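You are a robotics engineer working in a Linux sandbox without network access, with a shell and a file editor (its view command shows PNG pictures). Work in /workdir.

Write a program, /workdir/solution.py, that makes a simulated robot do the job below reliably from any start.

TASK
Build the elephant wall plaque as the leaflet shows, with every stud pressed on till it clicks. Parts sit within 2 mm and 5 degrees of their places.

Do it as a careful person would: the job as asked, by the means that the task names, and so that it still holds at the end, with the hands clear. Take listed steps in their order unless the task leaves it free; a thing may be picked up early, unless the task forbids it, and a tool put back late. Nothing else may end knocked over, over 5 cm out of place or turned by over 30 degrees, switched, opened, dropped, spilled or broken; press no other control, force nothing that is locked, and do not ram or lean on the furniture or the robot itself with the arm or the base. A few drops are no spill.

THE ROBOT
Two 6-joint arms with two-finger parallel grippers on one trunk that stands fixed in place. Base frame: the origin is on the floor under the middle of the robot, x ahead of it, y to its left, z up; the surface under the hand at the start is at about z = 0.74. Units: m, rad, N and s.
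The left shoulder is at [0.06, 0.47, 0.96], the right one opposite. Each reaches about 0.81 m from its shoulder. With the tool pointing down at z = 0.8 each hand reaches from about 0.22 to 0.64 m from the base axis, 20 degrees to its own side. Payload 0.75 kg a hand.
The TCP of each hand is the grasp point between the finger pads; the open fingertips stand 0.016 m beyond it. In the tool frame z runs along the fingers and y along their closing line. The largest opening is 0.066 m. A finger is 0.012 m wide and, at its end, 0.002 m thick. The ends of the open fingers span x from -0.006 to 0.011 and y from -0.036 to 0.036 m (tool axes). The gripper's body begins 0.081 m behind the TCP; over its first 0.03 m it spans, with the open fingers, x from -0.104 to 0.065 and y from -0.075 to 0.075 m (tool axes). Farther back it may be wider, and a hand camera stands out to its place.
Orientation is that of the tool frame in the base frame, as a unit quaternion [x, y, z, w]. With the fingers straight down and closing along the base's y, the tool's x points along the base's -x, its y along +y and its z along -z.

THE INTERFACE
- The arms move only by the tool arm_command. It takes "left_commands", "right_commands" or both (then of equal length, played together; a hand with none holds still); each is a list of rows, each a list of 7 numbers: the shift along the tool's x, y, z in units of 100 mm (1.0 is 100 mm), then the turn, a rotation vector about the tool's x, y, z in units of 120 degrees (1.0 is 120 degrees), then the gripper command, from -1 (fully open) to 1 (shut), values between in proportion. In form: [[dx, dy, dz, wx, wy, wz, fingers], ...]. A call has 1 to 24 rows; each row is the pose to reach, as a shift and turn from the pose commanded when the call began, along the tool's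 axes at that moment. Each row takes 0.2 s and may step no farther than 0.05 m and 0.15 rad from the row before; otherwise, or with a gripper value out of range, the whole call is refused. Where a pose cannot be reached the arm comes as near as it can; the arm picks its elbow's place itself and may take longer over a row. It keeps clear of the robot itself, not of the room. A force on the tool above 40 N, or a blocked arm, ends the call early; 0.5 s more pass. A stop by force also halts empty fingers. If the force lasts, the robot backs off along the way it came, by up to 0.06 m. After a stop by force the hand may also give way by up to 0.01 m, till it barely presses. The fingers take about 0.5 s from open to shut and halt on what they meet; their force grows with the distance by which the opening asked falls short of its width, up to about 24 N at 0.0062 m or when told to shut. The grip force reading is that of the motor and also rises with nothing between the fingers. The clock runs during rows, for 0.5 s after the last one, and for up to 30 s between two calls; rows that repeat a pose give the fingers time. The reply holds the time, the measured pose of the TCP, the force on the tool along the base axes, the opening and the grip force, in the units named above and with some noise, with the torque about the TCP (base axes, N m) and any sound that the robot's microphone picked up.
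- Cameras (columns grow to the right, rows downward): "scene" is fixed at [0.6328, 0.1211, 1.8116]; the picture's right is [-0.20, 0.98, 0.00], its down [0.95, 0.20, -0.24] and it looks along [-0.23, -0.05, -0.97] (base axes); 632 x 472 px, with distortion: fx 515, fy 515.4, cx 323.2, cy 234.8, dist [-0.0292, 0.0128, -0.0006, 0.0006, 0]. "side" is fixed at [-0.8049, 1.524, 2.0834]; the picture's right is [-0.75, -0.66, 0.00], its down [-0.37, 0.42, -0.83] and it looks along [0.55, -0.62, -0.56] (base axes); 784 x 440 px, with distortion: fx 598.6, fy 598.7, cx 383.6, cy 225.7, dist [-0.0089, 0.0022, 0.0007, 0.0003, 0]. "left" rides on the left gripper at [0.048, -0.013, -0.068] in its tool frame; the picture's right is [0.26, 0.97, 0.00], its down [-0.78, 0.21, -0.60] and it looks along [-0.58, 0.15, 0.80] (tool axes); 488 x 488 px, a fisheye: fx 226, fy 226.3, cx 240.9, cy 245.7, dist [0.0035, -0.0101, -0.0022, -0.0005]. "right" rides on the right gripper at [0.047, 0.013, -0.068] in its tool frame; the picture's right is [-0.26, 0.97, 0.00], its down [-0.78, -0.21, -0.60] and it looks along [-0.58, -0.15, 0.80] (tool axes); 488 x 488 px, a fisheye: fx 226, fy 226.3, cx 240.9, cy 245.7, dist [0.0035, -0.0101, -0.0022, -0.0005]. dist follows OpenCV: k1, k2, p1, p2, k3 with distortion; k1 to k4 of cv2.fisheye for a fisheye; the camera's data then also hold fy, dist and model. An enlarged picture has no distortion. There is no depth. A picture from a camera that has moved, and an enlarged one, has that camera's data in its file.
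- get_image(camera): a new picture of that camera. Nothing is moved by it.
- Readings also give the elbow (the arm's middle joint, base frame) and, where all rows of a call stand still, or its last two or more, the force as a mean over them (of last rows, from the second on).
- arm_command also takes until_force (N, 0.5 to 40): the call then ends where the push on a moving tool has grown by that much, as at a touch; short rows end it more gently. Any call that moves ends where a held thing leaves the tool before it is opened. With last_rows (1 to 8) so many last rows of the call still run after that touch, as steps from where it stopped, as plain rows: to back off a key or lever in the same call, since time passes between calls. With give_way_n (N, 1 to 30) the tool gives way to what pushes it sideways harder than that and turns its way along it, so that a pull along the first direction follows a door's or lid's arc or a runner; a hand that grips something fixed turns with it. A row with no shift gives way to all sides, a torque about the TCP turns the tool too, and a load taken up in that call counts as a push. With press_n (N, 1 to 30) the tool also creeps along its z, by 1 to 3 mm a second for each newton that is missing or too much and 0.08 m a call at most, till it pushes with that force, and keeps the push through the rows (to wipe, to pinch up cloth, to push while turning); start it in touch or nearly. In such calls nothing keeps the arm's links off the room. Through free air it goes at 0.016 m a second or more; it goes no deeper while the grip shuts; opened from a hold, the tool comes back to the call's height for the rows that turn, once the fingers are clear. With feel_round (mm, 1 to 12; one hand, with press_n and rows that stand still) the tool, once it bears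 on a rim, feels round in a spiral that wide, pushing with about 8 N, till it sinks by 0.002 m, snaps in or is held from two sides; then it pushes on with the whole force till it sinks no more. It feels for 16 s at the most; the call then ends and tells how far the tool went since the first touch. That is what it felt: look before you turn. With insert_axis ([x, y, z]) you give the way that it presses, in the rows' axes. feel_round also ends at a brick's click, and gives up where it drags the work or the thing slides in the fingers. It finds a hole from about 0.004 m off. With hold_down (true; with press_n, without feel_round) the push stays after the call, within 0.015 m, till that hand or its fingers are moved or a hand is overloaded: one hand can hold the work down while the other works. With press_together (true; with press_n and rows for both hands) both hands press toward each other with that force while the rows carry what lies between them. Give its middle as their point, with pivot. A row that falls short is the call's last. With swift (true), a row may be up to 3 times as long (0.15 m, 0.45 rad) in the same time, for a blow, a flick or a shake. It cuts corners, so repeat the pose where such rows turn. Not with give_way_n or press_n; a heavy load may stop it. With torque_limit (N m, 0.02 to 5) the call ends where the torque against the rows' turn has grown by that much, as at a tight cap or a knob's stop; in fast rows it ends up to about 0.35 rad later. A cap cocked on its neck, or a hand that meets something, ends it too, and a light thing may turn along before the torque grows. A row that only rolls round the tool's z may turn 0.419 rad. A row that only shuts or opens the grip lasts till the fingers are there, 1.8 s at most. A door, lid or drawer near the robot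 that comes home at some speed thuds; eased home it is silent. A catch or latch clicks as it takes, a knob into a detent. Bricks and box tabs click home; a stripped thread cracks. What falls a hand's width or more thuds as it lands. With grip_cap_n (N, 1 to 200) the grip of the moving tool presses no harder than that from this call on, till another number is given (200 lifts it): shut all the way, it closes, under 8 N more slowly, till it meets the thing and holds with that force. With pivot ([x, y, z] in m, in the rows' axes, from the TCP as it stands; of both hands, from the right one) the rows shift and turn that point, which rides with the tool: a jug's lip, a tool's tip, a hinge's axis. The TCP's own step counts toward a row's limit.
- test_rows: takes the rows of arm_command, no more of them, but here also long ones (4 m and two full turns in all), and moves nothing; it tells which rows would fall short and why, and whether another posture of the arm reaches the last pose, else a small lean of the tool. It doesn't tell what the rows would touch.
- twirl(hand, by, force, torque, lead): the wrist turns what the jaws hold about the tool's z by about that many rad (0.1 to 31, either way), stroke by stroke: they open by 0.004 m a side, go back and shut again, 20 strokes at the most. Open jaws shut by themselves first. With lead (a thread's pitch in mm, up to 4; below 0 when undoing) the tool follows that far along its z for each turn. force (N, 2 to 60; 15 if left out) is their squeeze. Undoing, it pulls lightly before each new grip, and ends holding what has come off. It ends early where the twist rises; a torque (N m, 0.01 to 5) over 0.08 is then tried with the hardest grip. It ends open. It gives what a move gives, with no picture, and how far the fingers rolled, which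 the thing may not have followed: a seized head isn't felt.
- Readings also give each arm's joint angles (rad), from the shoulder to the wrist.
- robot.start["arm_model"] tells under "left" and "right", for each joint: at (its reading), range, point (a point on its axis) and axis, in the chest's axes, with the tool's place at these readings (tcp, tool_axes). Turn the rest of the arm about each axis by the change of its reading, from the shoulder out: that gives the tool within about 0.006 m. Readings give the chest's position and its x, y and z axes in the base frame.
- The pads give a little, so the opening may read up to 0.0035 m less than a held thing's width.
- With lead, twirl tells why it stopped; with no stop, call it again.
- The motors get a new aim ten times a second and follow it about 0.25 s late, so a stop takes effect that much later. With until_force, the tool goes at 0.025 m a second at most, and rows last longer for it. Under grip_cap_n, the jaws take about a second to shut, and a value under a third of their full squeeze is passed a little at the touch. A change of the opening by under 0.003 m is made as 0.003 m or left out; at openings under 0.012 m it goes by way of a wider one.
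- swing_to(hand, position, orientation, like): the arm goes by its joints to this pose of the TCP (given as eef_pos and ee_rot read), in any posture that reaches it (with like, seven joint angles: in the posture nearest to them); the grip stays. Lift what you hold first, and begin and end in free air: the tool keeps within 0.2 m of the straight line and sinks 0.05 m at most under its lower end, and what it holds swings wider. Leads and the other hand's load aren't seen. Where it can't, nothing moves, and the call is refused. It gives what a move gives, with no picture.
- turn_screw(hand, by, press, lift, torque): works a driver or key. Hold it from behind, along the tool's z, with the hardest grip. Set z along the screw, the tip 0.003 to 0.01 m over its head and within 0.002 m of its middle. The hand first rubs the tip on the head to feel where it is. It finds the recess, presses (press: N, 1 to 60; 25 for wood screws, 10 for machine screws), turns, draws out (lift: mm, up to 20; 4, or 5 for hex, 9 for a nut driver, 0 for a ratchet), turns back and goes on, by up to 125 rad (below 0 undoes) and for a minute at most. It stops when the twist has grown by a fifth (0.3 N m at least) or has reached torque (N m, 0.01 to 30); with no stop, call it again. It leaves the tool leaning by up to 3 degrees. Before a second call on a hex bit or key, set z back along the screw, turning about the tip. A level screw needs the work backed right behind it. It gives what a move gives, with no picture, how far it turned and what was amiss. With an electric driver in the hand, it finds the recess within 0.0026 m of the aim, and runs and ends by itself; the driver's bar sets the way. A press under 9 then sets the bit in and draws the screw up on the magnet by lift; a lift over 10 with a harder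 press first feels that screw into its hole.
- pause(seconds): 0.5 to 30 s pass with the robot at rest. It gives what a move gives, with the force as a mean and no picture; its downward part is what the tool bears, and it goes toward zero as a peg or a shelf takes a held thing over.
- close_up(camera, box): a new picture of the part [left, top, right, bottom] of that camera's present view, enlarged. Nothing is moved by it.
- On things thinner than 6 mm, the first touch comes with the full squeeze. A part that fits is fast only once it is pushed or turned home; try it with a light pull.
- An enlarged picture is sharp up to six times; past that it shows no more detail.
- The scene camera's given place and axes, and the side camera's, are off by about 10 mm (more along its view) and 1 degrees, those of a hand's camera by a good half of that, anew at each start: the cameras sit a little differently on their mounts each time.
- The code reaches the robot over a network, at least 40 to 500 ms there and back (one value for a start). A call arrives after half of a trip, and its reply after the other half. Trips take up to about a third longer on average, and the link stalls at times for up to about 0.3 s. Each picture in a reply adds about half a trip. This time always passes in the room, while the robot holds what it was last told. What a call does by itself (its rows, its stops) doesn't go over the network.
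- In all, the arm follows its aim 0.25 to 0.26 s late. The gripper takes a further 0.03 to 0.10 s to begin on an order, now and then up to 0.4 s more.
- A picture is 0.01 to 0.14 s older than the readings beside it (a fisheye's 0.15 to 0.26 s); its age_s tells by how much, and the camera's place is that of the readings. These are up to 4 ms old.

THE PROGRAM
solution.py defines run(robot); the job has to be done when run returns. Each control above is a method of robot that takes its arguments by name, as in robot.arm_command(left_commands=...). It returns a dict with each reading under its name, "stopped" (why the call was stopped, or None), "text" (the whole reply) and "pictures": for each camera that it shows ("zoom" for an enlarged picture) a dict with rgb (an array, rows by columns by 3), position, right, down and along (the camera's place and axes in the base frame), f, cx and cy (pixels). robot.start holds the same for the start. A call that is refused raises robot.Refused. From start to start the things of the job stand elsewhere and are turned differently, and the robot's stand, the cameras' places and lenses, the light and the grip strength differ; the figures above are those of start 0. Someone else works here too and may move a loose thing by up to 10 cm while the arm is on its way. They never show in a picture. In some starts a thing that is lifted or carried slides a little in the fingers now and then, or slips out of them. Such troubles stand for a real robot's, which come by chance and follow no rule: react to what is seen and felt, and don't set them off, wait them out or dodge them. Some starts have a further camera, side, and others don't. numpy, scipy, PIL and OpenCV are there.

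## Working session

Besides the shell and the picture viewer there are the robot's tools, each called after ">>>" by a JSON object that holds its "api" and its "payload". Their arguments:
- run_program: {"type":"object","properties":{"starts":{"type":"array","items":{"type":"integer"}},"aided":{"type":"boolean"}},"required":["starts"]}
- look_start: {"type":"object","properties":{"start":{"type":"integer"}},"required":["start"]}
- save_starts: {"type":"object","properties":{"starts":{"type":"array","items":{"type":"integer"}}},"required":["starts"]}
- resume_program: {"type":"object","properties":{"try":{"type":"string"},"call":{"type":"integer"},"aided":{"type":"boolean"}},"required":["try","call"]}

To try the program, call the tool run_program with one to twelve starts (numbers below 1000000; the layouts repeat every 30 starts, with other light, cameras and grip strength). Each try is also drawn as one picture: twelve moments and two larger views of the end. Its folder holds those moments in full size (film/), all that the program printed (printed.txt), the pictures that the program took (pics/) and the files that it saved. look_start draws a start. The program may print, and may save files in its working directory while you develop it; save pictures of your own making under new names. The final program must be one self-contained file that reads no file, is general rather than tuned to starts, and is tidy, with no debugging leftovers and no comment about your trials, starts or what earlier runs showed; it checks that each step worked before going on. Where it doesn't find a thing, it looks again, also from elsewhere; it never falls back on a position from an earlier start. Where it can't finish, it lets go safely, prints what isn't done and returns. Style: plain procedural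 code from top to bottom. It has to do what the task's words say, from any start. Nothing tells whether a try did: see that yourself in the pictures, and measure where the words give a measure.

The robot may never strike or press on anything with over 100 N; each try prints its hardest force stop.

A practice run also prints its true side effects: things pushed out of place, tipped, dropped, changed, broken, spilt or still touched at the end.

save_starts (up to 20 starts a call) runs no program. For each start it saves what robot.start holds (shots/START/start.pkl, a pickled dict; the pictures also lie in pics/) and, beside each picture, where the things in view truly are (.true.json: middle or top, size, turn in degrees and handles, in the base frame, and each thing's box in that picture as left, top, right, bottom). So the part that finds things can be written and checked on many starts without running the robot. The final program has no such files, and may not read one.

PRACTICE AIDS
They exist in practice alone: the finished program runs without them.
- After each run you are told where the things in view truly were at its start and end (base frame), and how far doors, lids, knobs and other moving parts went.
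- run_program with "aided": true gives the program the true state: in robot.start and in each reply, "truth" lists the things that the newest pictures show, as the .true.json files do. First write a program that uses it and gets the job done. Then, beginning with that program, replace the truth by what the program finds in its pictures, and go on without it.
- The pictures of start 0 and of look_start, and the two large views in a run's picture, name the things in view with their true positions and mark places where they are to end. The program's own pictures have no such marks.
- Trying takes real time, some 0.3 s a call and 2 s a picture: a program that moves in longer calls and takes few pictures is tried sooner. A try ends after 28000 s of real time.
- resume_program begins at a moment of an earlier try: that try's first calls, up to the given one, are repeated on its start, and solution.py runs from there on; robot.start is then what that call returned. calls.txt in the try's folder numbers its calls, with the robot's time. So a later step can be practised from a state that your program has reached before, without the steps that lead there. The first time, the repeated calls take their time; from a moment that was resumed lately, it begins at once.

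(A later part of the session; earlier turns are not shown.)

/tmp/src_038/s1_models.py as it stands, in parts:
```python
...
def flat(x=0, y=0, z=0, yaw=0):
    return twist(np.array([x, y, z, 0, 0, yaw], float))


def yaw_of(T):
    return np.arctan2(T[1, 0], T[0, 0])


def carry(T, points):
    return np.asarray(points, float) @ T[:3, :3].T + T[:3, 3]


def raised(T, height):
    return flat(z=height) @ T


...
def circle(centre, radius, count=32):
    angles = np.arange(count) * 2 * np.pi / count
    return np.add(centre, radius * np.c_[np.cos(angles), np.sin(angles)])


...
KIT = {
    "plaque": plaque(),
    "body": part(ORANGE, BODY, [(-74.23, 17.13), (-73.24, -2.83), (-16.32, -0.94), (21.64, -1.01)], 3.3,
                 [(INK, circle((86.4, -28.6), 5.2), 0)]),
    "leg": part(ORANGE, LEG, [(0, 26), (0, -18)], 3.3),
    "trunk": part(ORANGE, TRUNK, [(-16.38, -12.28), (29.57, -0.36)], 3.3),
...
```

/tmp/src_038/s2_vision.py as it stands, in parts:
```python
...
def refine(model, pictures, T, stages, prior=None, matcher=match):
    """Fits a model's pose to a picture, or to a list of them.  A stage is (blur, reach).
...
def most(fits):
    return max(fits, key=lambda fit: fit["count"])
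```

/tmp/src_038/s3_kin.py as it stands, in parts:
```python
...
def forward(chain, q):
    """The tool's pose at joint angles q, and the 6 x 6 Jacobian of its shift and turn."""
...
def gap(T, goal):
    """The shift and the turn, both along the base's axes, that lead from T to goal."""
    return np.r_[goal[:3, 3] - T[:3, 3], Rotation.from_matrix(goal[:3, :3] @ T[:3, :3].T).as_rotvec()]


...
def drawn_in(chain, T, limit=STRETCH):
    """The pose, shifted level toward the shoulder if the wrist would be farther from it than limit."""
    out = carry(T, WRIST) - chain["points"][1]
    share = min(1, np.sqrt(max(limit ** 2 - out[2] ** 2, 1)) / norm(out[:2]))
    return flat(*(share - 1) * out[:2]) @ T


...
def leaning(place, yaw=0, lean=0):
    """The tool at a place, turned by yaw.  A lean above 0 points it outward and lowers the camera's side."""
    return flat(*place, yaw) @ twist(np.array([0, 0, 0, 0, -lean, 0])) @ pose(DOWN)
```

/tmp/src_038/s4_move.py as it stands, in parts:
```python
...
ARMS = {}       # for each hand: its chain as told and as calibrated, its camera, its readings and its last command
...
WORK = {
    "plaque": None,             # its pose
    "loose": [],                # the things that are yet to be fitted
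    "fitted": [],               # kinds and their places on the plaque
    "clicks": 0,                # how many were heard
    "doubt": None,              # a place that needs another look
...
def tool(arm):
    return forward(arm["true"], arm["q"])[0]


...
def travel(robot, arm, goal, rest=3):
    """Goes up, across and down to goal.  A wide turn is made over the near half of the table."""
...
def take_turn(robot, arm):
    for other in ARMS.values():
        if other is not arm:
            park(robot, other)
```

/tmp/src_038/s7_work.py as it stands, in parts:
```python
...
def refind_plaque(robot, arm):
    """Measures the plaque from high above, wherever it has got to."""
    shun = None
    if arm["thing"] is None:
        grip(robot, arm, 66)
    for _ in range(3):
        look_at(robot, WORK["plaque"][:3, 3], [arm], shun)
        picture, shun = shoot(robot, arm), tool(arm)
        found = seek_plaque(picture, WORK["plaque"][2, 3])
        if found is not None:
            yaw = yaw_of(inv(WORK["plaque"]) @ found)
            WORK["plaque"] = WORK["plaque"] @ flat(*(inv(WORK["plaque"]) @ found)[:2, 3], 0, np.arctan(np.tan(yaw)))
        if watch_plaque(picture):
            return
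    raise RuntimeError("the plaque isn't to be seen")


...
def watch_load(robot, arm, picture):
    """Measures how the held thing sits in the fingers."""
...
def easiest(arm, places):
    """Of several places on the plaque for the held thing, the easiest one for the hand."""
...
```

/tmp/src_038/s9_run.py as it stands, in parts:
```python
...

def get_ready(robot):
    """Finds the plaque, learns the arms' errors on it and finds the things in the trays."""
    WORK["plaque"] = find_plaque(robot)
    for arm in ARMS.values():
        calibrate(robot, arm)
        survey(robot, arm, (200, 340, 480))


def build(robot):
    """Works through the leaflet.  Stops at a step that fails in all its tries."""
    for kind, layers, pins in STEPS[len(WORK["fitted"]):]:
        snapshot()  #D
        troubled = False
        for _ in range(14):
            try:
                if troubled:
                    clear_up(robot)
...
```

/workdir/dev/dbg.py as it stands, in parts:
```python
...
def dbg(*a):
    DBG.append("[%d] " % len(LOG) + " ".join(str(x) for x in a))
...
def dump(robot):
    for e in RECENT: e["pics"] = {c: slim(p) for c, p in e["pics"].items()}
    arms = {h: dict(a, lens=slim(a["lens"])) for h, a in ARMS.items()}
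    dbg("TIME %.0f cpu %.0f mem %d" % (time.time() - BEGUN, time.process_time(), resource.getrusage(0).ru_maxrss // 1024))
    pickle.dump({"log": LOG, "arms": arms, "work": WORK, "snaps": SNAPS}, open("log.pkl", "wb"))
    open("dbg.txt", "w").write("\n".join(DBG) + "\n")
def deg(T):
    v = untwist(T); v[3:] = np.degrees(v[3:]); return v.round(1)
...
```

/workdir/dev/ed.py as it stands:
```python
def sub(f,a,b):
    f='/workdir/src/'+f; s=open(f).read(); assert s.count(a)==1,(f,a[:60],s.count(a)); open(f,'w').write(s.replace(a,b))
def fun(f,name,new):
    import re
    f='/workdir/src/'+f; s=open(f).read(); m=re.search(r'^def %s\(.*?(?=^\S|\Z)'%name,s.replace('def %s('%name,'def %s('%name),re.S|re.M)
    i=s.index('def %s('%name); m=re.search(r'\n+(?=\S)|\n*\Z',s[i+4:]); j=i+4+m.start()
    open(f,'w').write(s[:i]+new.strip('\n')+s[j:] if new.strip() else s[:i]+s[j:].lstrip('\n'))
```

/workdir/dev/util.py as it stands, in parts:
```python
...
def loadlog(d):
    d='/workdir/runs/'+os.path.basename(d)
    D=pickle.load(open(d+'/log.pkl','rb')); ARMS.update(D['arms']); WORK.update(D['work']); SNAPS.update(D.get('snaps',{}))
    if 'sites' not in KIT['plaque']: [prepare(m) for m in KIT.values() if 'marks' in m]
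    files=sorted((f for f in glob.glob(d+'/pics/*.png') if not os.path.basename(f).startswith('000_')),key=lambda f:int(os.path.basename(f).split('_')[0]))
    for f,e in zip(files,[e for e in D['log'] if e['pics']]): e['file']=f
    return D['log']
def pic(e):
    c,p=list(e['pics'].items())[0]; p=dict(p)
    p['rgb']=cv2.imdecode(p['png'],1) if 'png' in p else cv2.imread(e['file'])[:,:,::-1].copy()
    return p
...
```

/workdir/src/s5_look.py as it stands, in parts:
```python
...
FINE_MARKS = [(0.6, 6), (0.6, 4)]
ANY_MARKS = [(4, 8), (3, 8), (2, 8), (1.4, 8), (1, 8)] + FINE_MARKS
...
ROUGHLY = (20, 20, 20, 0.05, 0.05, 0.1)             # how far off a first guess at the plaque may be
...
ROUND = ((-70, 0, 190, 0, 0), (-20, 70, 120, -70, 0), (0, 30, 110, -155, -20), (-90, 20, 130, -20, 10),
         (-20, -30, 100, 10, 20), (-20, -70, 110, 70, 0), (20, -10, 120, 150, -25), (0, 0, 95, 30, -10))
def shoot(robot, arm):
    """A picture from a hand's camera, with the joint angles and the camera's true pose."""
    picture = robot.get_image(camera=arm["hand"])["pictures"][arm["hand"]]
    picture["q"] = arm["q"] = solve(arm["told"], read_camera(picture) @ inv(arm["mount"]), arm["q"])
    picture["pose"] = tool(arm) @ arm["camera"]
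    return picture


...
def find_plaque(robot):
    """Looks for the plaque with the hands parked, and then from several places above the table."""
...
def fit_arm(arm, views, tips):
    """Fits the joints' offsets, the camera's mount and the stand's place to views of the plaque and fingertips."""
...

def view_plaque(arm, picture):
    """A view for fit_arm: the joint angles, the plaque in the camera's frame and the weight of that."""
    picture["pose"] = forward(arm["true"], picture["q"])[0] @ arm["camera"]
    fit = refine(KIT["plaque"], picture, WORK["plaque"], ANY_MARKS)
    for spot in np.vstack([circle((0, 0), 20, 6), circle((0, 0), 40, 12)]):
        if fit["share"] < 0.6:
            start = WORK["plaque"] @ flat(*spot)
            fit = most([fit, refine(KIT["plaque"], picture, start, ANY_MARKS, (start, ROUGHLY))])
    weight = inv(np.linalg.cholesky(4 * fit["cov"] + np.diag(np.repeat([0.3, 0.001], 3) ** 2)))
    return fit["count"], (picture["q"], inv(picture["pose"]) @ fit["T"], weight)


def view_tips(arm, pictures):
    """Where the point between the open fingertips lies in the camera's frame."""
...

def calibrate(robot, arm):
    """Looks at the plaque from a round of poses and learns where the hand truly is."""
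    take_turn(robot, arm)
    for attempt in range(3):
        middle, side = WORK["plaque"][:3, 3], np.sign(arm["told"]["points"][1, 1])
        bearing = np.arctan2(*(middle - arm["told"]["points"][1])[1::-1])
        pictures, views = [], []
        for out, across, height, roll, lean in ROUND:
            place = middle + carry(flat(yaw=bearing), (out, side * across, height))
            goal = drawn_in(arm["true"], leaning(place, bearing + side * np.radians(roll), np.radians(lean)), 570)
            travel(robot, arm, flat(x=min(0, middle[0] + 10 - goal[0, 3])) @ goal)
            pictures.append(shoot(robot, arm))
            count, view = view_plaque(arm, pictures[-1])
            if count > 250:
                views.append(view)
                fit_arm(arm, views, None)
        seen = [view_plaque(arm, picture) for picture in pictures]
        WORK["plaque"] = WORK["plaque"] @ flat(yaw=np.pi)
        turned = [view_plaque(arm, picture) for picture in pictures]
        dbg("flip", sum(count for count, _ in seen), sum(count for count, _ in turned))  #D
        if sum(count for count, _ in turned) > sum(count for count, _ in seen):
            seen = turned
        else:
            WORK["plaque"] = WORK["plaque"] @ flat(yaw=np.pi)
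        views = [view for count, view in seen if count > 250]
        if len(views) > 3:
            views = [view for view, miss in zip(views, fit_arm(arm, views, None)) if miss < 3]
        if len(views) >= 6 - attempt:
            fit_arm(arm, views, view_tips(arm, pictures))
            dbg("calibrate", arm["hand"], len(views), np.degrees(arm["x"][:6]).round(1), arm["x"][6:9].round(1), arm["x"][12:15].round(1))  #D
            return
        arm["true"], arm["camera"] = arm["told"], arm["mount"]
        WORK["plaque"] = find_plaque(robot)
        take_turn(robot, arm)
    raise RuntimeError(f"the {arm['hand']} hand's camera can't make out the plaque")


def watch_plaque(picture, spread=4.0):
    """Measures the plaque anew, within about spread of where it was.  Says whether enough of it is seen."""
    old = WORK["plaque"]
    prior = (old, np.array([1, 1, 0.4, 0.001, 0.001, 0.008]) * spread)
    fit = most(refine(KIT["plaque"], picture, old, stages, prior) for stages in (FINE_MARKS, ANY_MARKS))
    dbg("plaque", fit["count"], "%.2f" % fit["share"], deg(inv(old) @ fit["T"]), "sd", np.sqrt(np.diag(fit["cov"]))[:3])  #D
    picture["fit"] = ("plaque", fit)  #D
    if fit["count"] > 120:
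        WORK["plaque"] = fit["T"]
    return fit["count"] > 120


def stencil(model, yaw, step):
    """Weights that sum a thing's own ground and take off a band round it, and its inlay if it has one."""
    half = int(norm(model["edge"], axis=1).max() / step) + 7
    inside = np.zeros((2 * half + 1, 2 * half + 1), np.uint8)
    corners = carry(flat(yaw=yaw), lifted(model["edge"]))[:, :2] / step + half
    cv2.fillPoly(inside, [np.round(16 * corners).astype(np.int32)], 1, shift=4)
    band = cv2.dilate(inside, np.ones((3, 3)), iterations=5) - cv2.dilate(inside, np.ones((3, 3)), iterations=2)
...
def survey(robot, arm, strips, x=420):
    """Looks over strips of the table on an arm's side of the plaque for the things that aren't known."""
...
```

```bash
cd /workdir; sed -n 12,46p runs/042_start51/dbg.txt | cut -c1-200; echo ------; grep -n "TROUBLE the mirror" -B5 runs/042_start56/dbg.txt | cut -c1-230
```

```text
[77] PLAN body left 6.3 0.0 [-102.7  -73.3   10.     0.     0.   -30. ] at [-38.   1.] -176
[81] measure body outline 207 0.83 [ 0.   0.9  2.   0.1  0.4 -0.1] lines 463 0.75 [-0.   1.   1.9  0.2  0.1 -0.1]
[85] measure body outline 220 0.79 [ 0.1 -0.3  0.3  0.2  0.2 -0. ] lines 583 0.88 [ 0.2 -0.1 -0.1 -0.1 -0.   0. ]
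[89] sink s248 15.9/0.7/2 12.1/0.2/3 6.8/0.2/3 3.0/0.7/3 -0.0/0.6/2
[90] picked body left -0.0 width 54.0/54.8
[94] measure body outline 215 0.76 [-0.3  0.8  0.7  0.7 -0.  -0.2] lines 539 0.81 [-0.1  1.   0.4  0.3 -0.2 -0.2]
[96] plaque 77 0.08 [-0.2  5.1  0.2  0.  -0.   1.3] sd [0.62 0.4  0.44]
[98] measure body outline 207 0.73 [-0.2 -0.2  0.2 -0.1  0.2 -0. ] lines 573 0.86 [-0.  -0.1 -0.1 -0.1  0.1 -0. ]
[100] TIME 182 cpu 30 mem 310
[100] sink s481 17.0/1.3/6 16.7/2.0/16
[100] TROUBLE the body can't be laid down there
[103] plaque 34 0.04 [-2.4  5.8 -0.6  0.  -0.   0.3] sd [0.41 0.49 0.56]
[105] measure body outline 94 0.33 [-0.1  2.6  3.2  2.6 -4.   4. ] lines 510 0.94 [ -2.5  -0.7  10.3   1.3 -15.3  -0.8]
[108] sink s601 15.0/27.4/1 7.0/24.2/2 0.2/25.6/-2
[113] PLAN body left 10.2 -25.0 final at [-78.   3.] -2
[117] measure body outline 97 0.61 [ 0.1 -0.3 -1.7 -0.   0.1 -1.3] lines 211 0.53 [ 1.   1.  -1.1 -0.1  0.7 -0.1]
[120] measure body outline 95 0.64 [-0.7 -1.3 -0.8 -0.   0.2 -1.1] lines 378 0.97 [ 0.  -0.6 -4.3 -8.3  4.3 -0.4]
[128] sink s439 17.8/3.2/2 14.0/4.3/2 14.1/4.4/2 11.6/2.3/1 11.2/1.9/1 10.1/0.9/1 9.7/1.4/3 5.8/1.1/4 0.3/0.5/4
[129] picked body left 0.3 width 46.0/46.0
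[132] measure body outline 77 0.54 [ 0.7 -4.6 -1.5 -0.3 -2.1 -5.8] lines 388 0.92 [  1.5  -0.2 -16.3   1.9  13.1  -0.9]
[133] STOPPED stopped in row 6 (left hand): the held thing left the tool; the commanded pose is now the measured one
[133] TROUBLE the left arm didn't get to its goal (stopped in row 6 (left hand): the held thing left the tool; the commanded pose is now the measured one)
[138] look round [446.75  45.95 740.18] tru0.89 bod0.88 how0.84 leg0.82 ear0.82 hea0.81 leg0.81 leg0.79 leg0.79 clo0.66 yel0.83 yel0.82 yel0.80 yel0.78 mir0.68 mir0.67 mir0.60 mir0.53 bla0.49 mir0.39
[138] PLAN body left 4.2 -17.0 final at [-50.   0.] 4
[141] measure body outline 176 0.81 [ 0.1 -0.6  0.5  0.1 -0.   0.1] lines 363 0.75 [ 0.1 -0.8  0.2 -0.1  0.2 -0. ]
[145] measure body outline 177 0.88 [ 0.2  0.2  0.7  0.  -0.1  0.1] lines 495 0.99 [ 0.1  0.1  0.1 -0.1 -0.2  0.1]
[149] sink s449 17.0/0.5/2 12.8/1.0/4 6.5/1.1/3 1.0/1.6/4 -0.1/1.4/2
[150] TIME 212 cpu 33 mem 310
[150] picked body left -0.1 width 54.0/54.1
[154] measure body outline 147 0.79 [ 0.6  0.6  1.3  1.3 -0.3 -0.3] lines 443 0.97 [ 0.5  0.6  0.5  0.2 -0.2 -0.3]
[156] plaque 22 0.02 [ 9.6  4.1 -0.3  0.  -0.1 -4.1] sd [0.82 0.55 0.58]
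[160] seek plaque [586, 490, 174, 114, 112, 56]
[160] plaque 584 0.62 [ 0.  -0.   0.1 -0.  -0.  -0. ] sd [0.23 0.13 0.17]
[166] measure body outline 154 0.82 [ 0.1  0.1 -0.2  0.2  0.5 -0. ] lines 446 0.96 [ 0.  -0.  -0.8  0.   0.7 -0.1]
[166] overhang 0.0
------
433-[1109] sink s530 13.4/2.5/3 8.6/0.5/2 4.1/0.5/6 3.6/0.7/6 2.8/1.2/8 1.5/2.2/10
434-[1111] plaque 783 0.76 [-0.2 -0.   0.  -0.  -0.   0. ] sd [0.1  0.09 0.07]
435-[1112] measure mirror stud outline 33 0.34 [ 0.1  1.8  0.7 -4.2  2.4  0. ] lines 156 0.96 [ -0.    2.4   0.1 -29.   -0.9  -0. ]
436-[1112] STUCK [3.6] [  0.1   4.7   2.3 -28.4  -0.8   0.6]
437-[1112] overhang 0.0
438:[1112] TROUBLE the mirror stud sits too badly in the fingers
439-[1118] plaque 600 0.75 [ 0.2 -0.1  0.4 -0.  -0.1 -0.1] sd [0.65 0.15 0.23]
440-[1119] measure mirror stud outline 88 0.92 [ 0.2  0.  -0.2  0.8  0.3 -0. ] lines 155 0.95 [ 0.2  0.1 -0.3  0.5  0.4 -0. ]
441-[1121] sink s429 13.5/1.3/4 9.2/2.4/11
442:[1121] TROUBLE the mirror stud can't be laid down there
443-[1125] plaque 601 0.75 [-0.2  0.2 -0.1 -0.  -0.  -0. ] sd [0.63 0.15 0.23]
444-[1126] measure mirror stud outline 87 0.91 [ 0.   0.1  0.   0.3 -0.  -0. ] lines 157 0.96 [ 0.   0.1 -0.  -0.   0.   0. ]
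445-[1128] sink s428 14.7/0.7/4 9.6/0.4/10
446:[1128] TROUBLE the mirror stud can't be laid down there
447-[1132] plaque 591 0.74 [ 0.2 -0.2  0.3 -0.  -0.   0. ] sd [0.63 0.15 0.23]
448-[1133] measure mirror stud outline 88 0.92 [-0.1 -0.1  0.1  0.3 -0.1 -0. ] lines 156 0.96 [-0.1 -0.1 -0.   0.  -0.1 -0. ]
449-[1135] sink s428 13.4/1.4/5 8.7/1.2/9
450:[1135] TROUBLE the mirror stud can't be laid down there
```

```bash
cd /workdir; grep -h "TROUBLE the fingers don't" -B5 runs/042_start57/dbg.txt runs/042_start51/dbg.txt | cut -c1-250; echo -----; grep -n "TROUBLE" -B4 -A8 runs/042_start52/dbg.txt | cut -c1-180 | sed -n 1,48p; grep -n "def resting_places" -A22 src/s6_plan.py
```

```text
[529] CHECK head [0.39 0.13 0.16] [0.54 0.54 0.55]
[529] PLAN ear left 1.4 -25.0 final at [-10.  -1.] 6
[532] measure ear outline 71 1.00 [-1.2 -0.1  1.3  0.   0.   1.6] lines 308 0.99 [-1.3 -0.2  0.7 -0.1 -0.1  1.7]
[535] measure ear outline 71 1.00 [-0.1  0.1  0.6  0.  -0.  -0.1] lines 301 0.97 [-0.1  0.   0.1 -0.1 -0.1 -0. ]
[540] sink s477 13.7/1.9/4 13.6/1.7/2 12.5/1.5/3 11.6/1.3/3 6.2/1.0/3 3.4/0.7/8
[540] TROUBLE the fingers don't get down beside the ear
--
[548] PLAN ear left 3.3 -25.0 final at [-10.  -1.] 6
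[550] TIME 587 cpu 42 mem 318
[553] measure ear outline 71 1.00 [-0.1 -0.6 -0.2  0.   0.   0.3] lines 309 0.99 [-0.1 -0.7 -0.9 -0.1 -0.1  0.4]
[556] measure ear outline 71 1.00 [-0.1  0.   0.5  0.   0.  -0.1] lines 301 0.97 [-0.1 -0.1  0.  -0.1 -0.   0. ]
[560] sink s480 14.6/0.7/3 13.0/1.4/3 6.0/1.1/3 3.3/1.1/7 3.2/2.4/10
[560] TROUBLE the fingers don't get down beside the ear
--
[400] CHECK trunk [0.48 0.63] [0.49 0.48]
[400] PLAN cloth left 3.6 -25.0 final at [ -0. -11.] 90
[404] measure cloth outline 83 0.86 [-2.8  2.  -1.8  0.  -0.  -0.4] lines 572 0.84 [-2.8  2.1 -4.2 -0.1  0.  -0.3]
[407] measure cloth outline 96 1.00 [-0.2 -0.3  2.1 -0.2 -0.  -0.1] lines 572 0.84 [-0.  -0.4  0.5  0.1 -0.  -0. ]
[415] sink s477 16.1/2.6/4 14.8/4.4/3 13.8/4.6/2 11.6/2.3/1 9.6/0.2/-0 9.3/0.4/4 9.4/0.9/6 5.9/2.3/5 5.3/3.0/8
[415] TROUBLE the fingers don't get down beside the cloth
-----
121-[360] sink s450 17.5/2.3/3 12.7/1.5/3 12.8/2.7/1 13.1/3.3/2 13.3/4.0/2 10.8/2.2/1 10.3/0.7/1 9.4/0.6/4 7.5/1.0/3 0.5/0.6/2
122-[361] picked leg left 0.5 width 21.2/21.7
123-[364] measure leg outline 75 0.82 [ 0.7 -0.9  0.2 -1.  -0.1  0.6] lines 204 0.90 [ 0.8 -1.  -0.2 -0.3 -0.   0.4]
124-[365] STOPPED stopped in row 6 (left hand): the held thing left the tool; the commanded pose is now the measured one
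125:[365] TROUBLE the left arm didn't get to its goal (stopped in row 6 (left hand): the held thing left the tool; the commanded pose is now the measured one)
126-[372] overturned 6 [(array([344.,  69., 741.]), array([339.,  24., 741.]))]
127-[373] 160 0.98 [343.9  42.4 751.9   1.3   0.3  -6.3]
128-[385] look round [420.31  25.23 740.36] tru0.90 ear0.86 hea0.85 clo0.83 how0.82 ove0.98 yel0.79 yel0.70 mir0.67 mir0.62 yel0.60 yel0.58 mir0.51 mir0.47 bla0.47
129-[385] TURN left inf [343.9  42.4 751.9   1.3   0.3  -6.3]
130:[385] TROUBLE no hand can take the overturned leg
131-[391] overturned 6 [(array([341.,  21., 741.]), array([345.,  69., 741.])), (array([243.,  89., 741.]), array([264., 133., 741.]))]
132-[392] 113 0.87 [343.8  42.8 752.9   2.9   0.5  -6.2]
133-[393] 42 0.25 [258.3 110.  741.2  -9.1 -14.8 149.5]
134-[400] TIME 386 cpu 42 mem 310
135-[406] look round [343.9   42.43 740.36] tru0.90 ear0.86 hea0.85 clo0.83 how0.82 yel0.79 yel0.70 mir0.67 mir0.62 yel0.60 yel0.58 mir0.51 mir0.47 bla0.47 ove0.43
136-[406] TURN left 8.4 [343.8  42.8 752.9   2.9   0.5  -6.2]
137-[410] measure overturned leg outline 87 0.93 [ 0.1 -0.1 -2.4 -0.3 -0.3 -0.3] lines 102 0.81 [ 0.  -0.1 -2.8 -0.3  0.  -0.4]
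138-[413] measure overturned leg outline 83 0.88 [-0.1  0.2 -0.3 -0.2 -0.2  0.1] lines 108 0.76 [-0.2  0.1 -0.5 -0.3  0.  -0.1]
--
363-[950] TIME 850 cpu 56 mem 310
364-[953] sink s424 18.1/1.6/3 12.0/1.4/3 7.7/3.9/3 3.9/4.6/3 0.0/3.5/4
365-[954] picked mirror stud left 0.0 width 16.9/16.1
366-[957] measure mirror stud outline 24 0.25 [ -0.8  -1.    4.9   2.6 -12.8   0.1] lines 56 0.35 [-1.2 -0.7  3.   0.2 -9.8 -0. ]
367:[957] TROUBLE the mirror stud has slipped
368-[961] plaque 469 0.87 [-0.2  0.2 -0.2 -0.  -0.   0. ] sd [0.07 0.07 0.3 ]
369-[962] measure mirror stud outline 23 0.24 [-1.9 -1.3 -0.9  0.6 -9.9 -0.1] lines 50 0.31 [-2.1 -1.2 -2.3  1.9 -6.3 -0. ]
370-[966] sink s425 15.3/0.9/3 9.3/1.9/3 4.0/1.4/3 -0.0/0.7/3
371-[970] PLAN mirror stud left 0.4 -9.0 final at [1. 3.] -105
372-[974] measure mirror stud outline 89 0.93 [ 4.8  0.8 -1.6 -0.1  0.1 -0. ] lines 152 0.94 [ 4.7  0.5 -0.6  0.   0.  -0. ]
373-[977] measure mirror stud outline 89 0.93 [ 0.   0.3 -1.2 -0.6 -0.1 -0. ] lines 157 0.97 [ 0.1 -0.2 -0.1  0.  -0.1  0. ]
374-[982] sink s533 14.9/1.9/2 12.5/1.5/2 12.0/1.8/2 11.5/0.7/2 7.6/0.7/3 0.5/0.5/2
375-[983] picked mirror stud left 0.5 width 15.1/16.1
103:def resting_places(kind, points):
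104-    """Poses on the plaque, or on its first layer of parts, where a thing can be laid down for another grip."""
105-    model, places = KIT[kind], []
106-    heights = np.full((400, 400), -9, np.float32)
107-    for shape, place in [(KIT["plaque"]["line"], flat())] + [(KIT[other]["edge"], at) for other, at in WORK["fitted"]]:
108-        cv2.fillPoly(heights, [np.round(carry(place, lifted(shape))[:, :2]).astype(np.int32) + 200], place[2, 3])
109-    for x, y, z in sorted(carry(inv(WORK["plaque"]), points).tolist(), key=lambda point: point[2]):
110-        if z > heights[tuple(np.clip([round(y) + 200, round(x) + 200], 0, 399))] + 2:
111-            cv2.circle(heights, (round(x) + 200, round(y) + 200), 1, z, -1)
112-    middle = model["edge"].mean(0)
113-    ground = lifted(np.vstack([(model["edge"][::2] - middle) * share + middle for share in (1, 0.7, 0.35)]))
114-    for level in (0, THICK):
115-        free = cv2.distanceTransform((heights < level + 1).astype(np.uint8), cv2.DIST_L2, 3)
116-        firm = cv2.erode((heights > level - 1).astype(np.uint8), np.ones((5, 5)))
117-        for x in np.linspace(-132, 132, 19):
118-            for y in np.linspace(-88, 88, 13):
119-                for yaw in np.radians(np.arange(0, 360, 30) if "marks" in model else [0]):
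120-                    place = flat(x, y, level + model["thick"], yaw)
121-                    spots = tuple(np.clip(carry(place, ground)[:, 1::-1].T + 200, 0, 399).astype(int))
122-                    borne = firm[spots] > 0
123-                    if (borne.mean() > (0.5 if "marks" in model else 0.97) and free[spots].min() > 7
124-                            and norm(ground[borne, :2].mean(0) - middle) < 4):
125-                        places.append(place)
```

```bash
cd /workdir; grep -E "^\[[0-9]+\] plaque [0-9]+" runs/0{38,41,42}_*/dbg.txt | awk '$3<=160{print $1,$3,$4}' | sed 's/runs.//; s/.dbg.txt//' | tr '\n' ';'; echo; grep -n "def lay_down" -A24 src/s7_work.py
```

```text
038_start100:[1071] 0 0.00;038_start102:[373] 119 0.20;042_start51:[96] 77 0.08;042_start51:[103] 34 0.04;042_start51:[156] 22 0.02;042_start53:[529] 132 0.30;042_start53:[532] 124 0.28;
262:def lay_down(robot, arm, places):
263-    """Lays the held thing on the plaque, to be taken up anew, or else back where it was taken."""
264-    thing = arm["thing"]
265-    places = [place for place in places if all(norm(place[:2, 3] - spot) > 25 for spot in WORK["tried"])]
266-    place, cost = easiest(arm, places) if places else (None, np.inf)
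267-    if not np.isfinite(cost):
268-        place = inv(WORK["plaque"]) @ thing["T"]
269-    WORK["tried"].append(place[:2, 3])
270-    travel(robot, arm, raised(WORK["plaque"] @ place @ inv(arm["load"]), 45))
271-    picture = shoot(robot, arm)
272-    watch_plaque(picture, 2)
273-    seen = measure(robot, arm, picture, thing["kind"], tool(arm) @ arm["load"], HELD)
274-    if seen is not None:
275-        arm["load"] = inv(tool(arm)) @ seen
276-    goal = raised(WORK["plaque"] @ place @ inv(arm["load"]), overhang(arm))
277-    move(robot, arm, raised(goal, 14))
278-    if sink(robot, arm, goal, arm["load"][:3, 3], [1], 2.5) > 5 and len(WORK["tried"]) < 4:
279-        raise RuntimeError(f"the {thing['kind']} can't be laid down there")
280-    WORK["tried"].clear()
281-    let_go(robot, arm)
282-    thing["T"] = flat(*thing["T"][:2, 3], (WORK["plaque"] @ place)[2, 3], yaw_of(thing["T"]))
283-
284-
285-def hole_heights(kind, T, place):
286-    """How far each hole of a thing at T is above its seat, and how far off its pin."""
```

```bash
cd /workdir; cat > /tmp/t6.py <<'EOF'
import sys; sys.path.insert(0,'/workdir/dev')
from util import *
rng=np.random.default_rng(0); R=[]
def watch(picture,old,spread):
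    prior = (old, np.array([1, 1, 0.4, 0.001, 0.001, 0.008]) * spread)
    return most(refine(KIT["plaque"], picture, old, stages, prior) for stages in (FINE_MARKS, ANY_MARKS))
for run in sys.argv[1:]:
    L=loadlog(run)
    idx=[i for i,e in enumerate(L) if e['pics'] and e['name']=='get_image' and i>60]
    lines={int(l.split(']')[0][1:]):l for l in open('/workdir/runs/'+run+'/dbg.txt') if '] plaque ' in l}
    idx=[i for i in idx if i+1 in lines]
    for k,i in enumerate(idx):
        if k%4: continue
        e=L[i]; p=pic(e); T=L[i+1]['plaque']
        f=watch(p,T,4); R.append((0,k/len(idx),0,f['count'],f['share'],*np.sqrt(np.diag(f['cov']))[:2],0))
        for _ in range(8):
            d=rng.uniform(15,100); a=rng.uniform(0,2*np.pi)
            if _<4: a=_*np.pi/2+rng.normal()*0.05
            old=T@flat(d*np.cos(a),d*np.sin(a))
            f=watch(p,old,4); R.append((1+(_>=4),k/len(idx),d,f['count'],f['share'],*np.sqrt(np.diag(f['cov']))[:2],norm(gap(f['T'],T)[:2])))
R=np.array(R); pickle.dump(R,open('/tmp/R.pkl','wb'))
for g in (0,1,2):
    r=R[R[:,0]==g]; 
    if g: r=r[r[:,7]>3]
    print(g,len(r),'pass',(r[:,3]>120).mean())
    r=r[r[:,3]>120]
    for n,c in (('count',r[:,3]),('share',r[:,4]),('sdmax',r[:,5:7].max(1))): print('  ',n,np.percentile(c,[0,2,10,50,90,98,100]))
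EOF
python /tmp/t6.py 042_start50 042_start53 042_start57 042_start64
```

```text
0 76 pass 1.0
   count [163.  209.  331.  549.  696.5 730.  775. ]
   share [0.26 0.42 0.51 0.68 0.86 0.9  0.9 ]
   sdmax [0.07 0.08 0.08 0.14 0.24 0.42 0.54]
1 290 pass 0.6862068965517242
   count [121.   124.96 141.   223.   345.6  401.4  478.  ]
   share [0.12 0.14 0.16 0.28 0.46 0.52 0.53]
   sdmax [0.12 0.15 0.19 0.37 0.58 0.82 1.05]
2 289 pass 0.36678200692041524
   count [123.  126.  135.5 207.  353.  390.5 433. ]
   share [0.12 0.13 0.15 0.26 0.44 0.52 0.62]
   sdmax [0.16 0.17 0.21 0.39 0.59 0.75 0.96]
```

```bash
cd /workdir; cat > /tmp/t7.py <<'EOF'
import sys; sys.path.insert(0,'/workdir/dev')
from util import *
rng=np.random.default_rng(0); R=[]
def watch(picture,old,spread):
    prior = (old, np.array([1, 1, 0.4, 0.001, 0.001, 0.008]) * spread)
    return most(refine(KIT["plaque"], picture, old, stages, prior) for stages in (FINE_MARKS, ANY_MARKS))
def wide(picture,old,step,first):
    spread=(20,20,2,.005,.005,.1)
    starts=[old@flat(*spot) for r in range(step,110,step) for spot in circle((0,0),r,6*r//step)]
    fits=[refine(KIT["plaque"],picture,T,first,(T,spread)) for T in starts]
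    fits.sort(key=lambda f:-f['count'])
    return most(refine(KIT["plaque"],picture,f['T'],ANY_MARKS,(f['T'],spread)) for f in fits[:5])
V=[(20,ANY_MARKS[:3]),(20,[(6,10),(4,8),(3,8)]),(15,ANY_MARKS[:2])]
for run in sys.argv[1:]:
    L=loadlog(run)
    idx=[i for i,e in enumerate(L) if e['pics'] and e['name']=='get_image' and i>60]
    lines={int(l.split(']')[0][1:]):l for l in open('/workdir/runs/'+run+'/dbg.txt') if '] plaque ' in l}
    idx=[i for i in idx if i+1 in lines and i-3 not in lines and i-2 not in lines]
    for k,i in enumerate(idx):
        if k%3: continue
        e=L[i]; p=pic(e); T=L[i+1]['plaque']
        f0=watch(p,T,4)
        d=rng.uniform(15,100); a=rng.uniform(0,2*np.pi)
        if k%2: a=rng.integers(4)*np.pi/2+rng.normal()*0.05
        old=T@flat(d*np.cos(a),d*np.sin(a),0,rng.normal()*.02)
        f=watch(p,old,4); row=[f0['count'],f0['share'],f['count'],f['share'],norm(gap(f['T'],T)[:2])]
        for v in V:
            t=time.time(); g=wide(p,old,*v); row+=[g['count'],norm(gap(g['T'],T)[:2]),time.time()-t]
        g=wide(p,T,*V[0]); row+=[g['count'],norm(gap(g['T'],T)[:2])]
        R.append(row)
R=np.array(R); pickle.dump(R,open('/tmp/R.pkl','wb')); print(len(R))
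for k,v in enumerate(V): print(v,'found',(R[:,6+3*k]<3).mean(),'time',R[:,7+3*k].mean())
bad=R[:,4]>3
print('ratio true/false',np.percentile(R[bad,0]/np.maximum(R[bad,2],1),[0,2,10,50]))
print('false alarm', R[(R[:,-1]>3)][:,[0,-2,-1]])
EOF
python /tmp/t7.py 042_start50 042_start53 042_start57 042_start64
```

```text
75
(20, [(4, 8), (3, 8), (2, 8)]) found 0.96 time 1.5107792504628499
(20, [(6, 10), (4, 8), (3, 8)]) found 0.9733333333333334 time 1.4974080912272136
(15, [(4, 8), (3, 8)]) found 0.9466666666666667 time 1.8111535358428954
ratio true/false [1.36 1.52 2.06 4.54]
false alarm [[499.   300.    28.07]
 [350.   244.    31.95]
 [383.   250.    21.11]
 [545.   319.     9.47]
 [616.   499.     5.82]
 [371.   234.     5.99]
 [163.   190.    94.66]
 [519.   302.    15.57]]
```

```bash
cd /workdir; grep -h "\] calibrate" runs/0{38,41,42}_*/dbg.txt | python -c "
import sys,re,numpy as np
R={'left':[],'right':[]}
for l in sys.stdin:
    h=l.split()[2]; n=int(l.split()[3]); v=[np.array(x.split(),float) for x in re.findall(r'\[([-0-9. ]+)\]',l)[1:]]
    R[h].append((n,np.hypot(*v[2][:2]),v[2][2],np.abs(v[0]).max()))
for h in R:
    r=np.array(R[h]); print(h,len(r),'views',sorted(r[:,0])[:4],'xy',np.sort(r[:,1]).round()[[0,len(r)//2,-3,-2,-1]],'z',r[:,2].min(),r[:,2].max(),'joint',r[:,3].max())
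"; sed -n 1,8p runs/038_start100/dbg.txt | cut -c1-150; grep -n "def refind_plaque" -A16 src/s7_work.py | grep '#D'; grep -n "def line_up" -A14 src/s7_work.py; grep -n "def put_on" -A14 src/s7_work.py
```

```text
left 26 views [np.float64(8.0), np.float64(8.0), np.float64(8.0), np.float64(8.0)] xy [ 3. 12. 19. 22. 35.] z -18.6 16.6 joint 4.7
right 26 views [np.float64(7.0), np.float64(7.0), np.float64(8.0), np.float64(8.0)] xy [ 2. 12. 22. 23. 24.] z -19.7 12.8 joint 6.0
[4] seek plaque [907, 788, 282, 214, 163, 151]
[22] flip 2239 2023
[25] seek plaque [685, 649, 299, 174, 147, 106]
[43] flip 5905 5037
[43] calibrate left 8 [ 0.2  0.2 -0.9  0.6 -3.   0.4] [-6.3  7.3 -0. ] [-26.8 -22.9 -18.6]
[50] TIME 98 cpu 14 mem 292
[51] survey left 200 hea0.83 ear0.80 clo0.77
[59] survey left 340 tru0.85 hea0.83 ear0.80 clo0.77 bod0.65
240:def line_up(robot, arm, place, spread):
241-    """Looks at the plaque and at the held thing.  Returns the tool's pose that puts the thing at its place."""
242-    picture = shoot(robot, arm)
243-    if not watch_plaque(picture, spread) and spread > 2:
244-        here = tool(arm)
245-        refind_plaque(robot, arm)
246-        travel(robot, arm, here)
247-        picture = shoot(robot, arm)
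248-    watch_load(robot, arm, picture)
249-    return WORK["plaque"] @ place @ inv(arm["load"])
250-
251-
252-def let_go(robot, arm, height=32):
253-    """Opens the fingers a little and lifts them clear."""
254-    thing = arm["thing"]
292:def put_on(robot, arm, place, pins):
293-    """Lowers the held thing over its pins, as far as it slides."""
294-    kind = arm["thing"]["kind"]
295-    model, foot = KIT[kind], place[2, 3] - KIT[kind]["thick"]
296-    enough, seat, skid, slant = (1.5, 0, np.inf, 0.025) if "marks" in model else (2, 1.2, 1.4, 0.045)
297-    gates = np.array([PINS[pin][2] - foot for pin in pins])
298-    lead = lifted(np.average(model["holes"], 0, gates ** 4), -model["thick"])
299-    travel(robot, arm, raised(WORK["plaque"] @ place @ inv(arm["load"]), max(gates.max() + 14, 55 - foot)))
300-    goal, height = line_up(robot, arm, place, 4), gates.max() + 7
301-    for offset in ((0, 0), (0, 0), (0, 0), (0.7, 0), (-0.4, 0.6), (-0.4, -0.6)):
302-        dbg("overhang %.1f" % overhang(arm))  #D
303-        if overhang(arm) > gates.min() - 3.5 or not np.isfinite(reach_costs(arm, goal[None], 1, 0)[0]):
304-            raise RuntimeError(f"the {kind} sits too badly in the fingers")
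305-        for _ in range(3):
306-            rising = tool(arm)[2, 3] < goal[2, 3] + height + 4
```

```bash
cd /workdir; cp -r src /tmp/src_042; cd dev; cat > e_.py <<'EOF'
from ed import *
fun('s5_look.py','view_plaque','''
def seek_shifted(picture):
    """The plaque's best fit within 100 mm of where it was.  Its long lines alone would fit at many places."""
    plaque, spots = KIT["plaque"], np.vstack([circle((0, 0), 20 * ring, 6 * ring) for ring in range(1, 6)])
    starts = [WORK["plaque"] @ flat(*spot) for spot in spots]
    fits = [refine(plaque, picture, T, [(6, 10)] + ANY_MARKS[:2], (T, ROUGHLY)) for T in starts]
    fits.sort(key=lambda fit: -fit["count"])
    return most(refine(plaque, picture, fit["T"], ANY_MARKS, (fit["T"], ROUGHLY)) for fit in fits[:5])


def view_plaque(arm, picture, first=False):
    """How well the plaque fits, and a view for fit_arm: joint angles, the plaque from the camera and its weight."""
    picture["pose"] = forward(arm["true"], picture["q"])[0] @ arm["camera"]
    fit = refine(KIT["plaque"], picture, WORK["plaque"], ANY_MARKS)
    if first and fit["share"] < 0.65:
        fit = refine(KIT["plaque"], picture, most([fit, seek_shifted(picture)])["T"], ANY_MARKS)
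    weight = inv(np.linalg.cholesky(4 * fit["cov"] + np.diag(np.repeat([0.3, 0.001], 3) ** 2)))
    return fit["share"] * (fit["count"] > 250), (picture["q"], inv(picture["pose"]) @ fit["T"], weight)
''')
fun('s5_look.py','calibrate','''
def calibrate(robot, arm):
    """Looks at the plaque from a round of poses and learns where the hand truly is."""
    for attempt in range(3):
        arm["true"], arm["camera"] = arm["told"], arm["mount"]
        if attempt:
            WORK["plaque"] = find_plaque(robot)
        take_turn(robot, arm)
        middle, side = WORK["plaque"][:3, 3], np.sign(arm["told"]["points"][1, 1])
        bearing = np.arctan2(*(middle - arm["told"]["points"][1])[1::-1])
        pictures, views, enough = [], [], 0.55 - 0.1 * attempt
        for out, across, height, roll, lean in ROUND:
            place = middle + carry(flat(yaw=bearing), (out, side * across, height))
            goal = drawn_in(arm["true"], leaning(place, bearing + side * np.radians(roll), np.radians(lean)), 570)
            travel(robot, arm, flat(x=min(0, middle[0] + 10 - goal[0, 3])) @ goal)
            pictures.append(shoot(robot, arm))
            share, view = view_plaque(arm, pictures[-1], not views)
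            if share > enough:
                views.append(view)
                fit_arm(arm, views, None)
        seen = [view_plaque(arm, picture) for picture in pictures]
        WORK["plaque"] = WORK["plaque"] @ flat(yaw=np.pi)
        turned = [view_plaque(arm, picture) for picture in pictures]
        dbg("flip", len(views), np.array([[share for share, _ in one] for one in (seen, turned)]).round(2).tolist())  #D
        if sum(share for share, _ in turned) > sum(share for share, _ in seen):
            seen = turned
        else:
            WORK["plaque"] = WORK["plaque"] @ flat(yaw=np.pi)
        views = [view for share, view in seen if share > enough]
        if len(views) > 3:
            views = [view for view, miss in zip(views, fit_arm(arm, views, None)) if miss < 3]
        offset = norm((arm["true"]["points"] - arm["told"]["points"])[0, :2])
        if len(views) >= 6 - attempt and offset < 60 * (attempt + 1):
            fit_arm(arm, views, view_tips(arm, pictures))
            dbg("calibrate", arm["hand"], len(views), np.degrees(arm["x"][:6]).round(1), arm["x"][6:9].round(1), arm["x"][12:15].round(1), "%.0f" % offset)  #D
            return
    raise RuntimeError(f"the {arm['hand']} hand's camera can't make out the plaque")
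''')
fun('s5_look.py','watch_plaque','''
def watch_plaque(picture, spread=4.0):
    """Measures the plaque anew, within about spread of where it was.  Says whether enough of it is seen there."""
    old = WORK["plaque"]
    prior = (old, np.array([1, 1, 0.4, 0.001, 0.001, 0.008]) * spread)
    fit = most(refine(KIT["plaque"], picture, old, stages, prior) for stages in (FINE_MARKS, ANY_MARKS))
    dbg("plaque", fit["count"], "%.2f" % fit["share"], deg(inv(old) @ fit["T"]), "sd", np.sqrt(np.diag(fit["cov"]))[:3])  #D
    picture["fit"] = ("plaque", fit)  #D
    if spread > 2 and fit["share"] < 0.65:
        other = seek_shifted(picture)
        dbg("shifted", other["count"], "%.2f" % other["share"], deg(inv(old) @ other["T"]))  #D
        if other["count"] > max(1.3 * fit["count"], 200) and other["share"] > 0.45:
            shift_plaque(other["T"])
            return False
    if fit["count"] > 120:
        WORK["plaque"] = fit["T"]
    return fit["count"] > 120
''')
sub('s5_look.py','''def watch_plaque(''','''def shift_plaque(T):
    """Takes the plaque to have slid over the table to T, or to T turned by half a turn."""
    change = inv(WORK["plaque"]) @ T
    WORK["plaque"] = WORK["plaque"] @ flat(*change[:2, 3], 0, np.arctan(np.tan(yaw_of(change))))


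def watch_plaque(''')
sub('s7_work.py','''            yaw = yaw_of(inv(WORK["plaque"]) @ found)
            WORK["plaque"] = WORK["plaque"] @ flat(*(inv(WORK["plaque"]) @ found)[:2, 3], 0, np.arctan(np.tan(yaw)))
''','''            shift_plaque(found)
''')
sub('s7_work.py','''def line_up(robot, arm, place, spread):
    """Looks at the plaque and at the held thing.  Returns the tool's pose that puts the thing at its place."""
    picture = shoot(robot, arm)
    if not watch_plaque(picture, spread) and spread > 2:
        here = tool(arm)
        refind_plaque(robot, arm)
        travel(robot, arm, here)
        picture = shoot(robot, arm)
''','''def hover(robot, arm, place, height):
    """Brings the held thing over a place on the plaque, which may have been moved.  Returns a picture from there."""
    travel(robot, arm, raised(WORK["plaque"] @ place @ inv(arm["load"]), height))
    picture = shoot(robot, arm)
    if not watch_plaque(picture):
        refind_plaque(robot, arm)
        travel(robot, arm, raised(WORK["plaque"] @ place @ inv(arm["load"]), height))
        picture = shoot(robot, arm)
        watch_plaque(picture, 2)
    return picture


def line_up(robot, arm, place, spread):
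    """Looks at the plaque and at the held thing.  Returns the tool's pose that puts the thing at its place."""
    picture = shoot(robot, arm)
    watch_plaque(picture, spread)
''')
sub('s7_work.py','''    travel(robot, arm, raised(WORK["plaque"] @ place @ inv(arm["load"]), max(gates.max() + 14, 55 - foot)))
    goal, height = line_up(robot, arm, place, 4), gates.max() + 7
''','''    watch_load(robot, arm, hover(robot, arm, place, max(gates.max() + 14, 55 - foot)))
    goal, height = WORK["plaque"] @ place @ inv(arm["load"]), gates.max() + 7
''')
sub('s7_work.py','''    places = [place for place in places if all(norm(place[:2, 3] - spot) > 25 for spot in WORK["tried"])]
    place, cost = easiest(arm, places) if places else (None, np.inf)
    if not np.isfinite(cost):
        place = inv(WORK["plaque"]) @ thing["T"]
    WORK["tried"].append(place[:2, 3])
    travel(robot, arm, raised(WORK["plaque"] @ place @ inv(arm["load"]), 45))
    picture = shoot(robot, arm)
    watch_plaque(picture, 2)
''','''    places = [place for place in places if all(norm(place[:2, 3] - spot) > 25 for spot in WORK["tried"])]
    place, cost = easiest(arm, places) if places and len(WORK["tried"]) < 3 else (None, np.inf)
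    if not np.isfinite(cost):
        place = inv(WORK["plaque"]) @ thing["T"]
    WORK["tried"].append(place[:2, 3])
    if np.isfinite(cost):
        picture = hover(robot, arm, place, 45)
    else:
        travel(robot, arm, raised(thing["T"] @ inv(arm["load"]), 45))
        picture = shoot(robot, arm)
''')
fun('s9_run.py','get_ready','''
def get_ready(robot):
    """Finds the plaque, learns the arms' errors on it and finds the things in the trays."""
    left, right = ARMS.values()
    WORK["plaque"] = find_plaque(robot)
    calibrate(robot, left)
    survey(robot, left, (200, 340, 480))
    for _ in range(3):      # the arms agree only if the plaque has stayed put meanwhile
        calibrate(robot, right)
        before = WORK["plaque"]
        refind_plaque(robot, left)
        dbg("agree", gap(before, WORK["plaque"])[:3])  #D
        if norm(gap(before, WORK["plaque"])[:2]) < 6:
            break
    survey(robot, right, (200, 340, 480))
''')
EOF
python e_.py; cd ..; grep -n "def refind_plaque" -A16 src/s7_work.py; grep -n "def line_up" -A8 src/s7_work.py; sed -n 1,80p src/s3_kin.py | grep -n "def read_chain" -A16
```

```text
40:def refind_plaque(robot, arm):
41-    """Measures the plaque from high above, wherever it has got to."""
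42-    shun = None
43-    if arm["thing"] is None:
44-        grip(robot, arm, 66)
45-    for _ in range(3):
46-        look_at(robot, WORK["plaque"][:3, 3], [arm], shun)
47-        picture, shun = shoot(robot, arm), tool(arm)
48-        found = seek_plaque(picture, WORK["plaque"][2, 3])
49-        if found is not None:
50-            shift_plaque(found)
51-        if watch_plaque(picture):
52-            return
53-    raise RuntimeError("the plaque isn't to be seen")
54-
55-
56-def choose(robot, kind):
251:def line_up(robot, arm, place, spread):
252-    """Looks at the plaque and at the held thing.  Returns the tool's pose that puts the thing at its place."""
253-    picture = shoot(robot, arm)
254-    watch_plaque(picture, spread)
255-    watch_load(robot, arm, picture)
256-    return WORK["plaque"] @ place @ inv(arm["load"])
257-
258-
259-def let_go(robot, arm, height=32):
14:def read_chain(start, hand):
15-    """An arm's joints and tool as the robot tells them."""
16-    model = start["arm_model"][hand]
17-    chest = pose(np.array(start["chest axes"]).T, 1000 * np.array(start["chest position"]))
18-    axes = np.array(model["axis"])[JOINTS] @ chest[:3, :3].T
19-    tool = pose(Rotation.from_matrix(np.array(model["tool_axes"]).T).as_matrix(), 1000 * np.array(model["tcp"]))
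20-    return {"at": np.array(model["at"])[JOINTS], "range": np.array(model["range"])[JOINTS],
21-            "points": carry(chest, 1000 * np.array(model["point"])[JOINTS]),
22-            "axes": axes / norm(axes, axis=1)[:, None], "tool": chest @ tool}
23-
24-
25-def read_tool(reply, hand):
26-    return pose(Rotation.from_quat(reply[hand + "_ee_rot"]).as_matrix(), 1000 * np.array(reply[hand + "_eef_pos"]))
27-
28-
29-def read_camera(picture):
30-    axes = np.array([picture["right"], picture["down"], picture["along"]]).T
```

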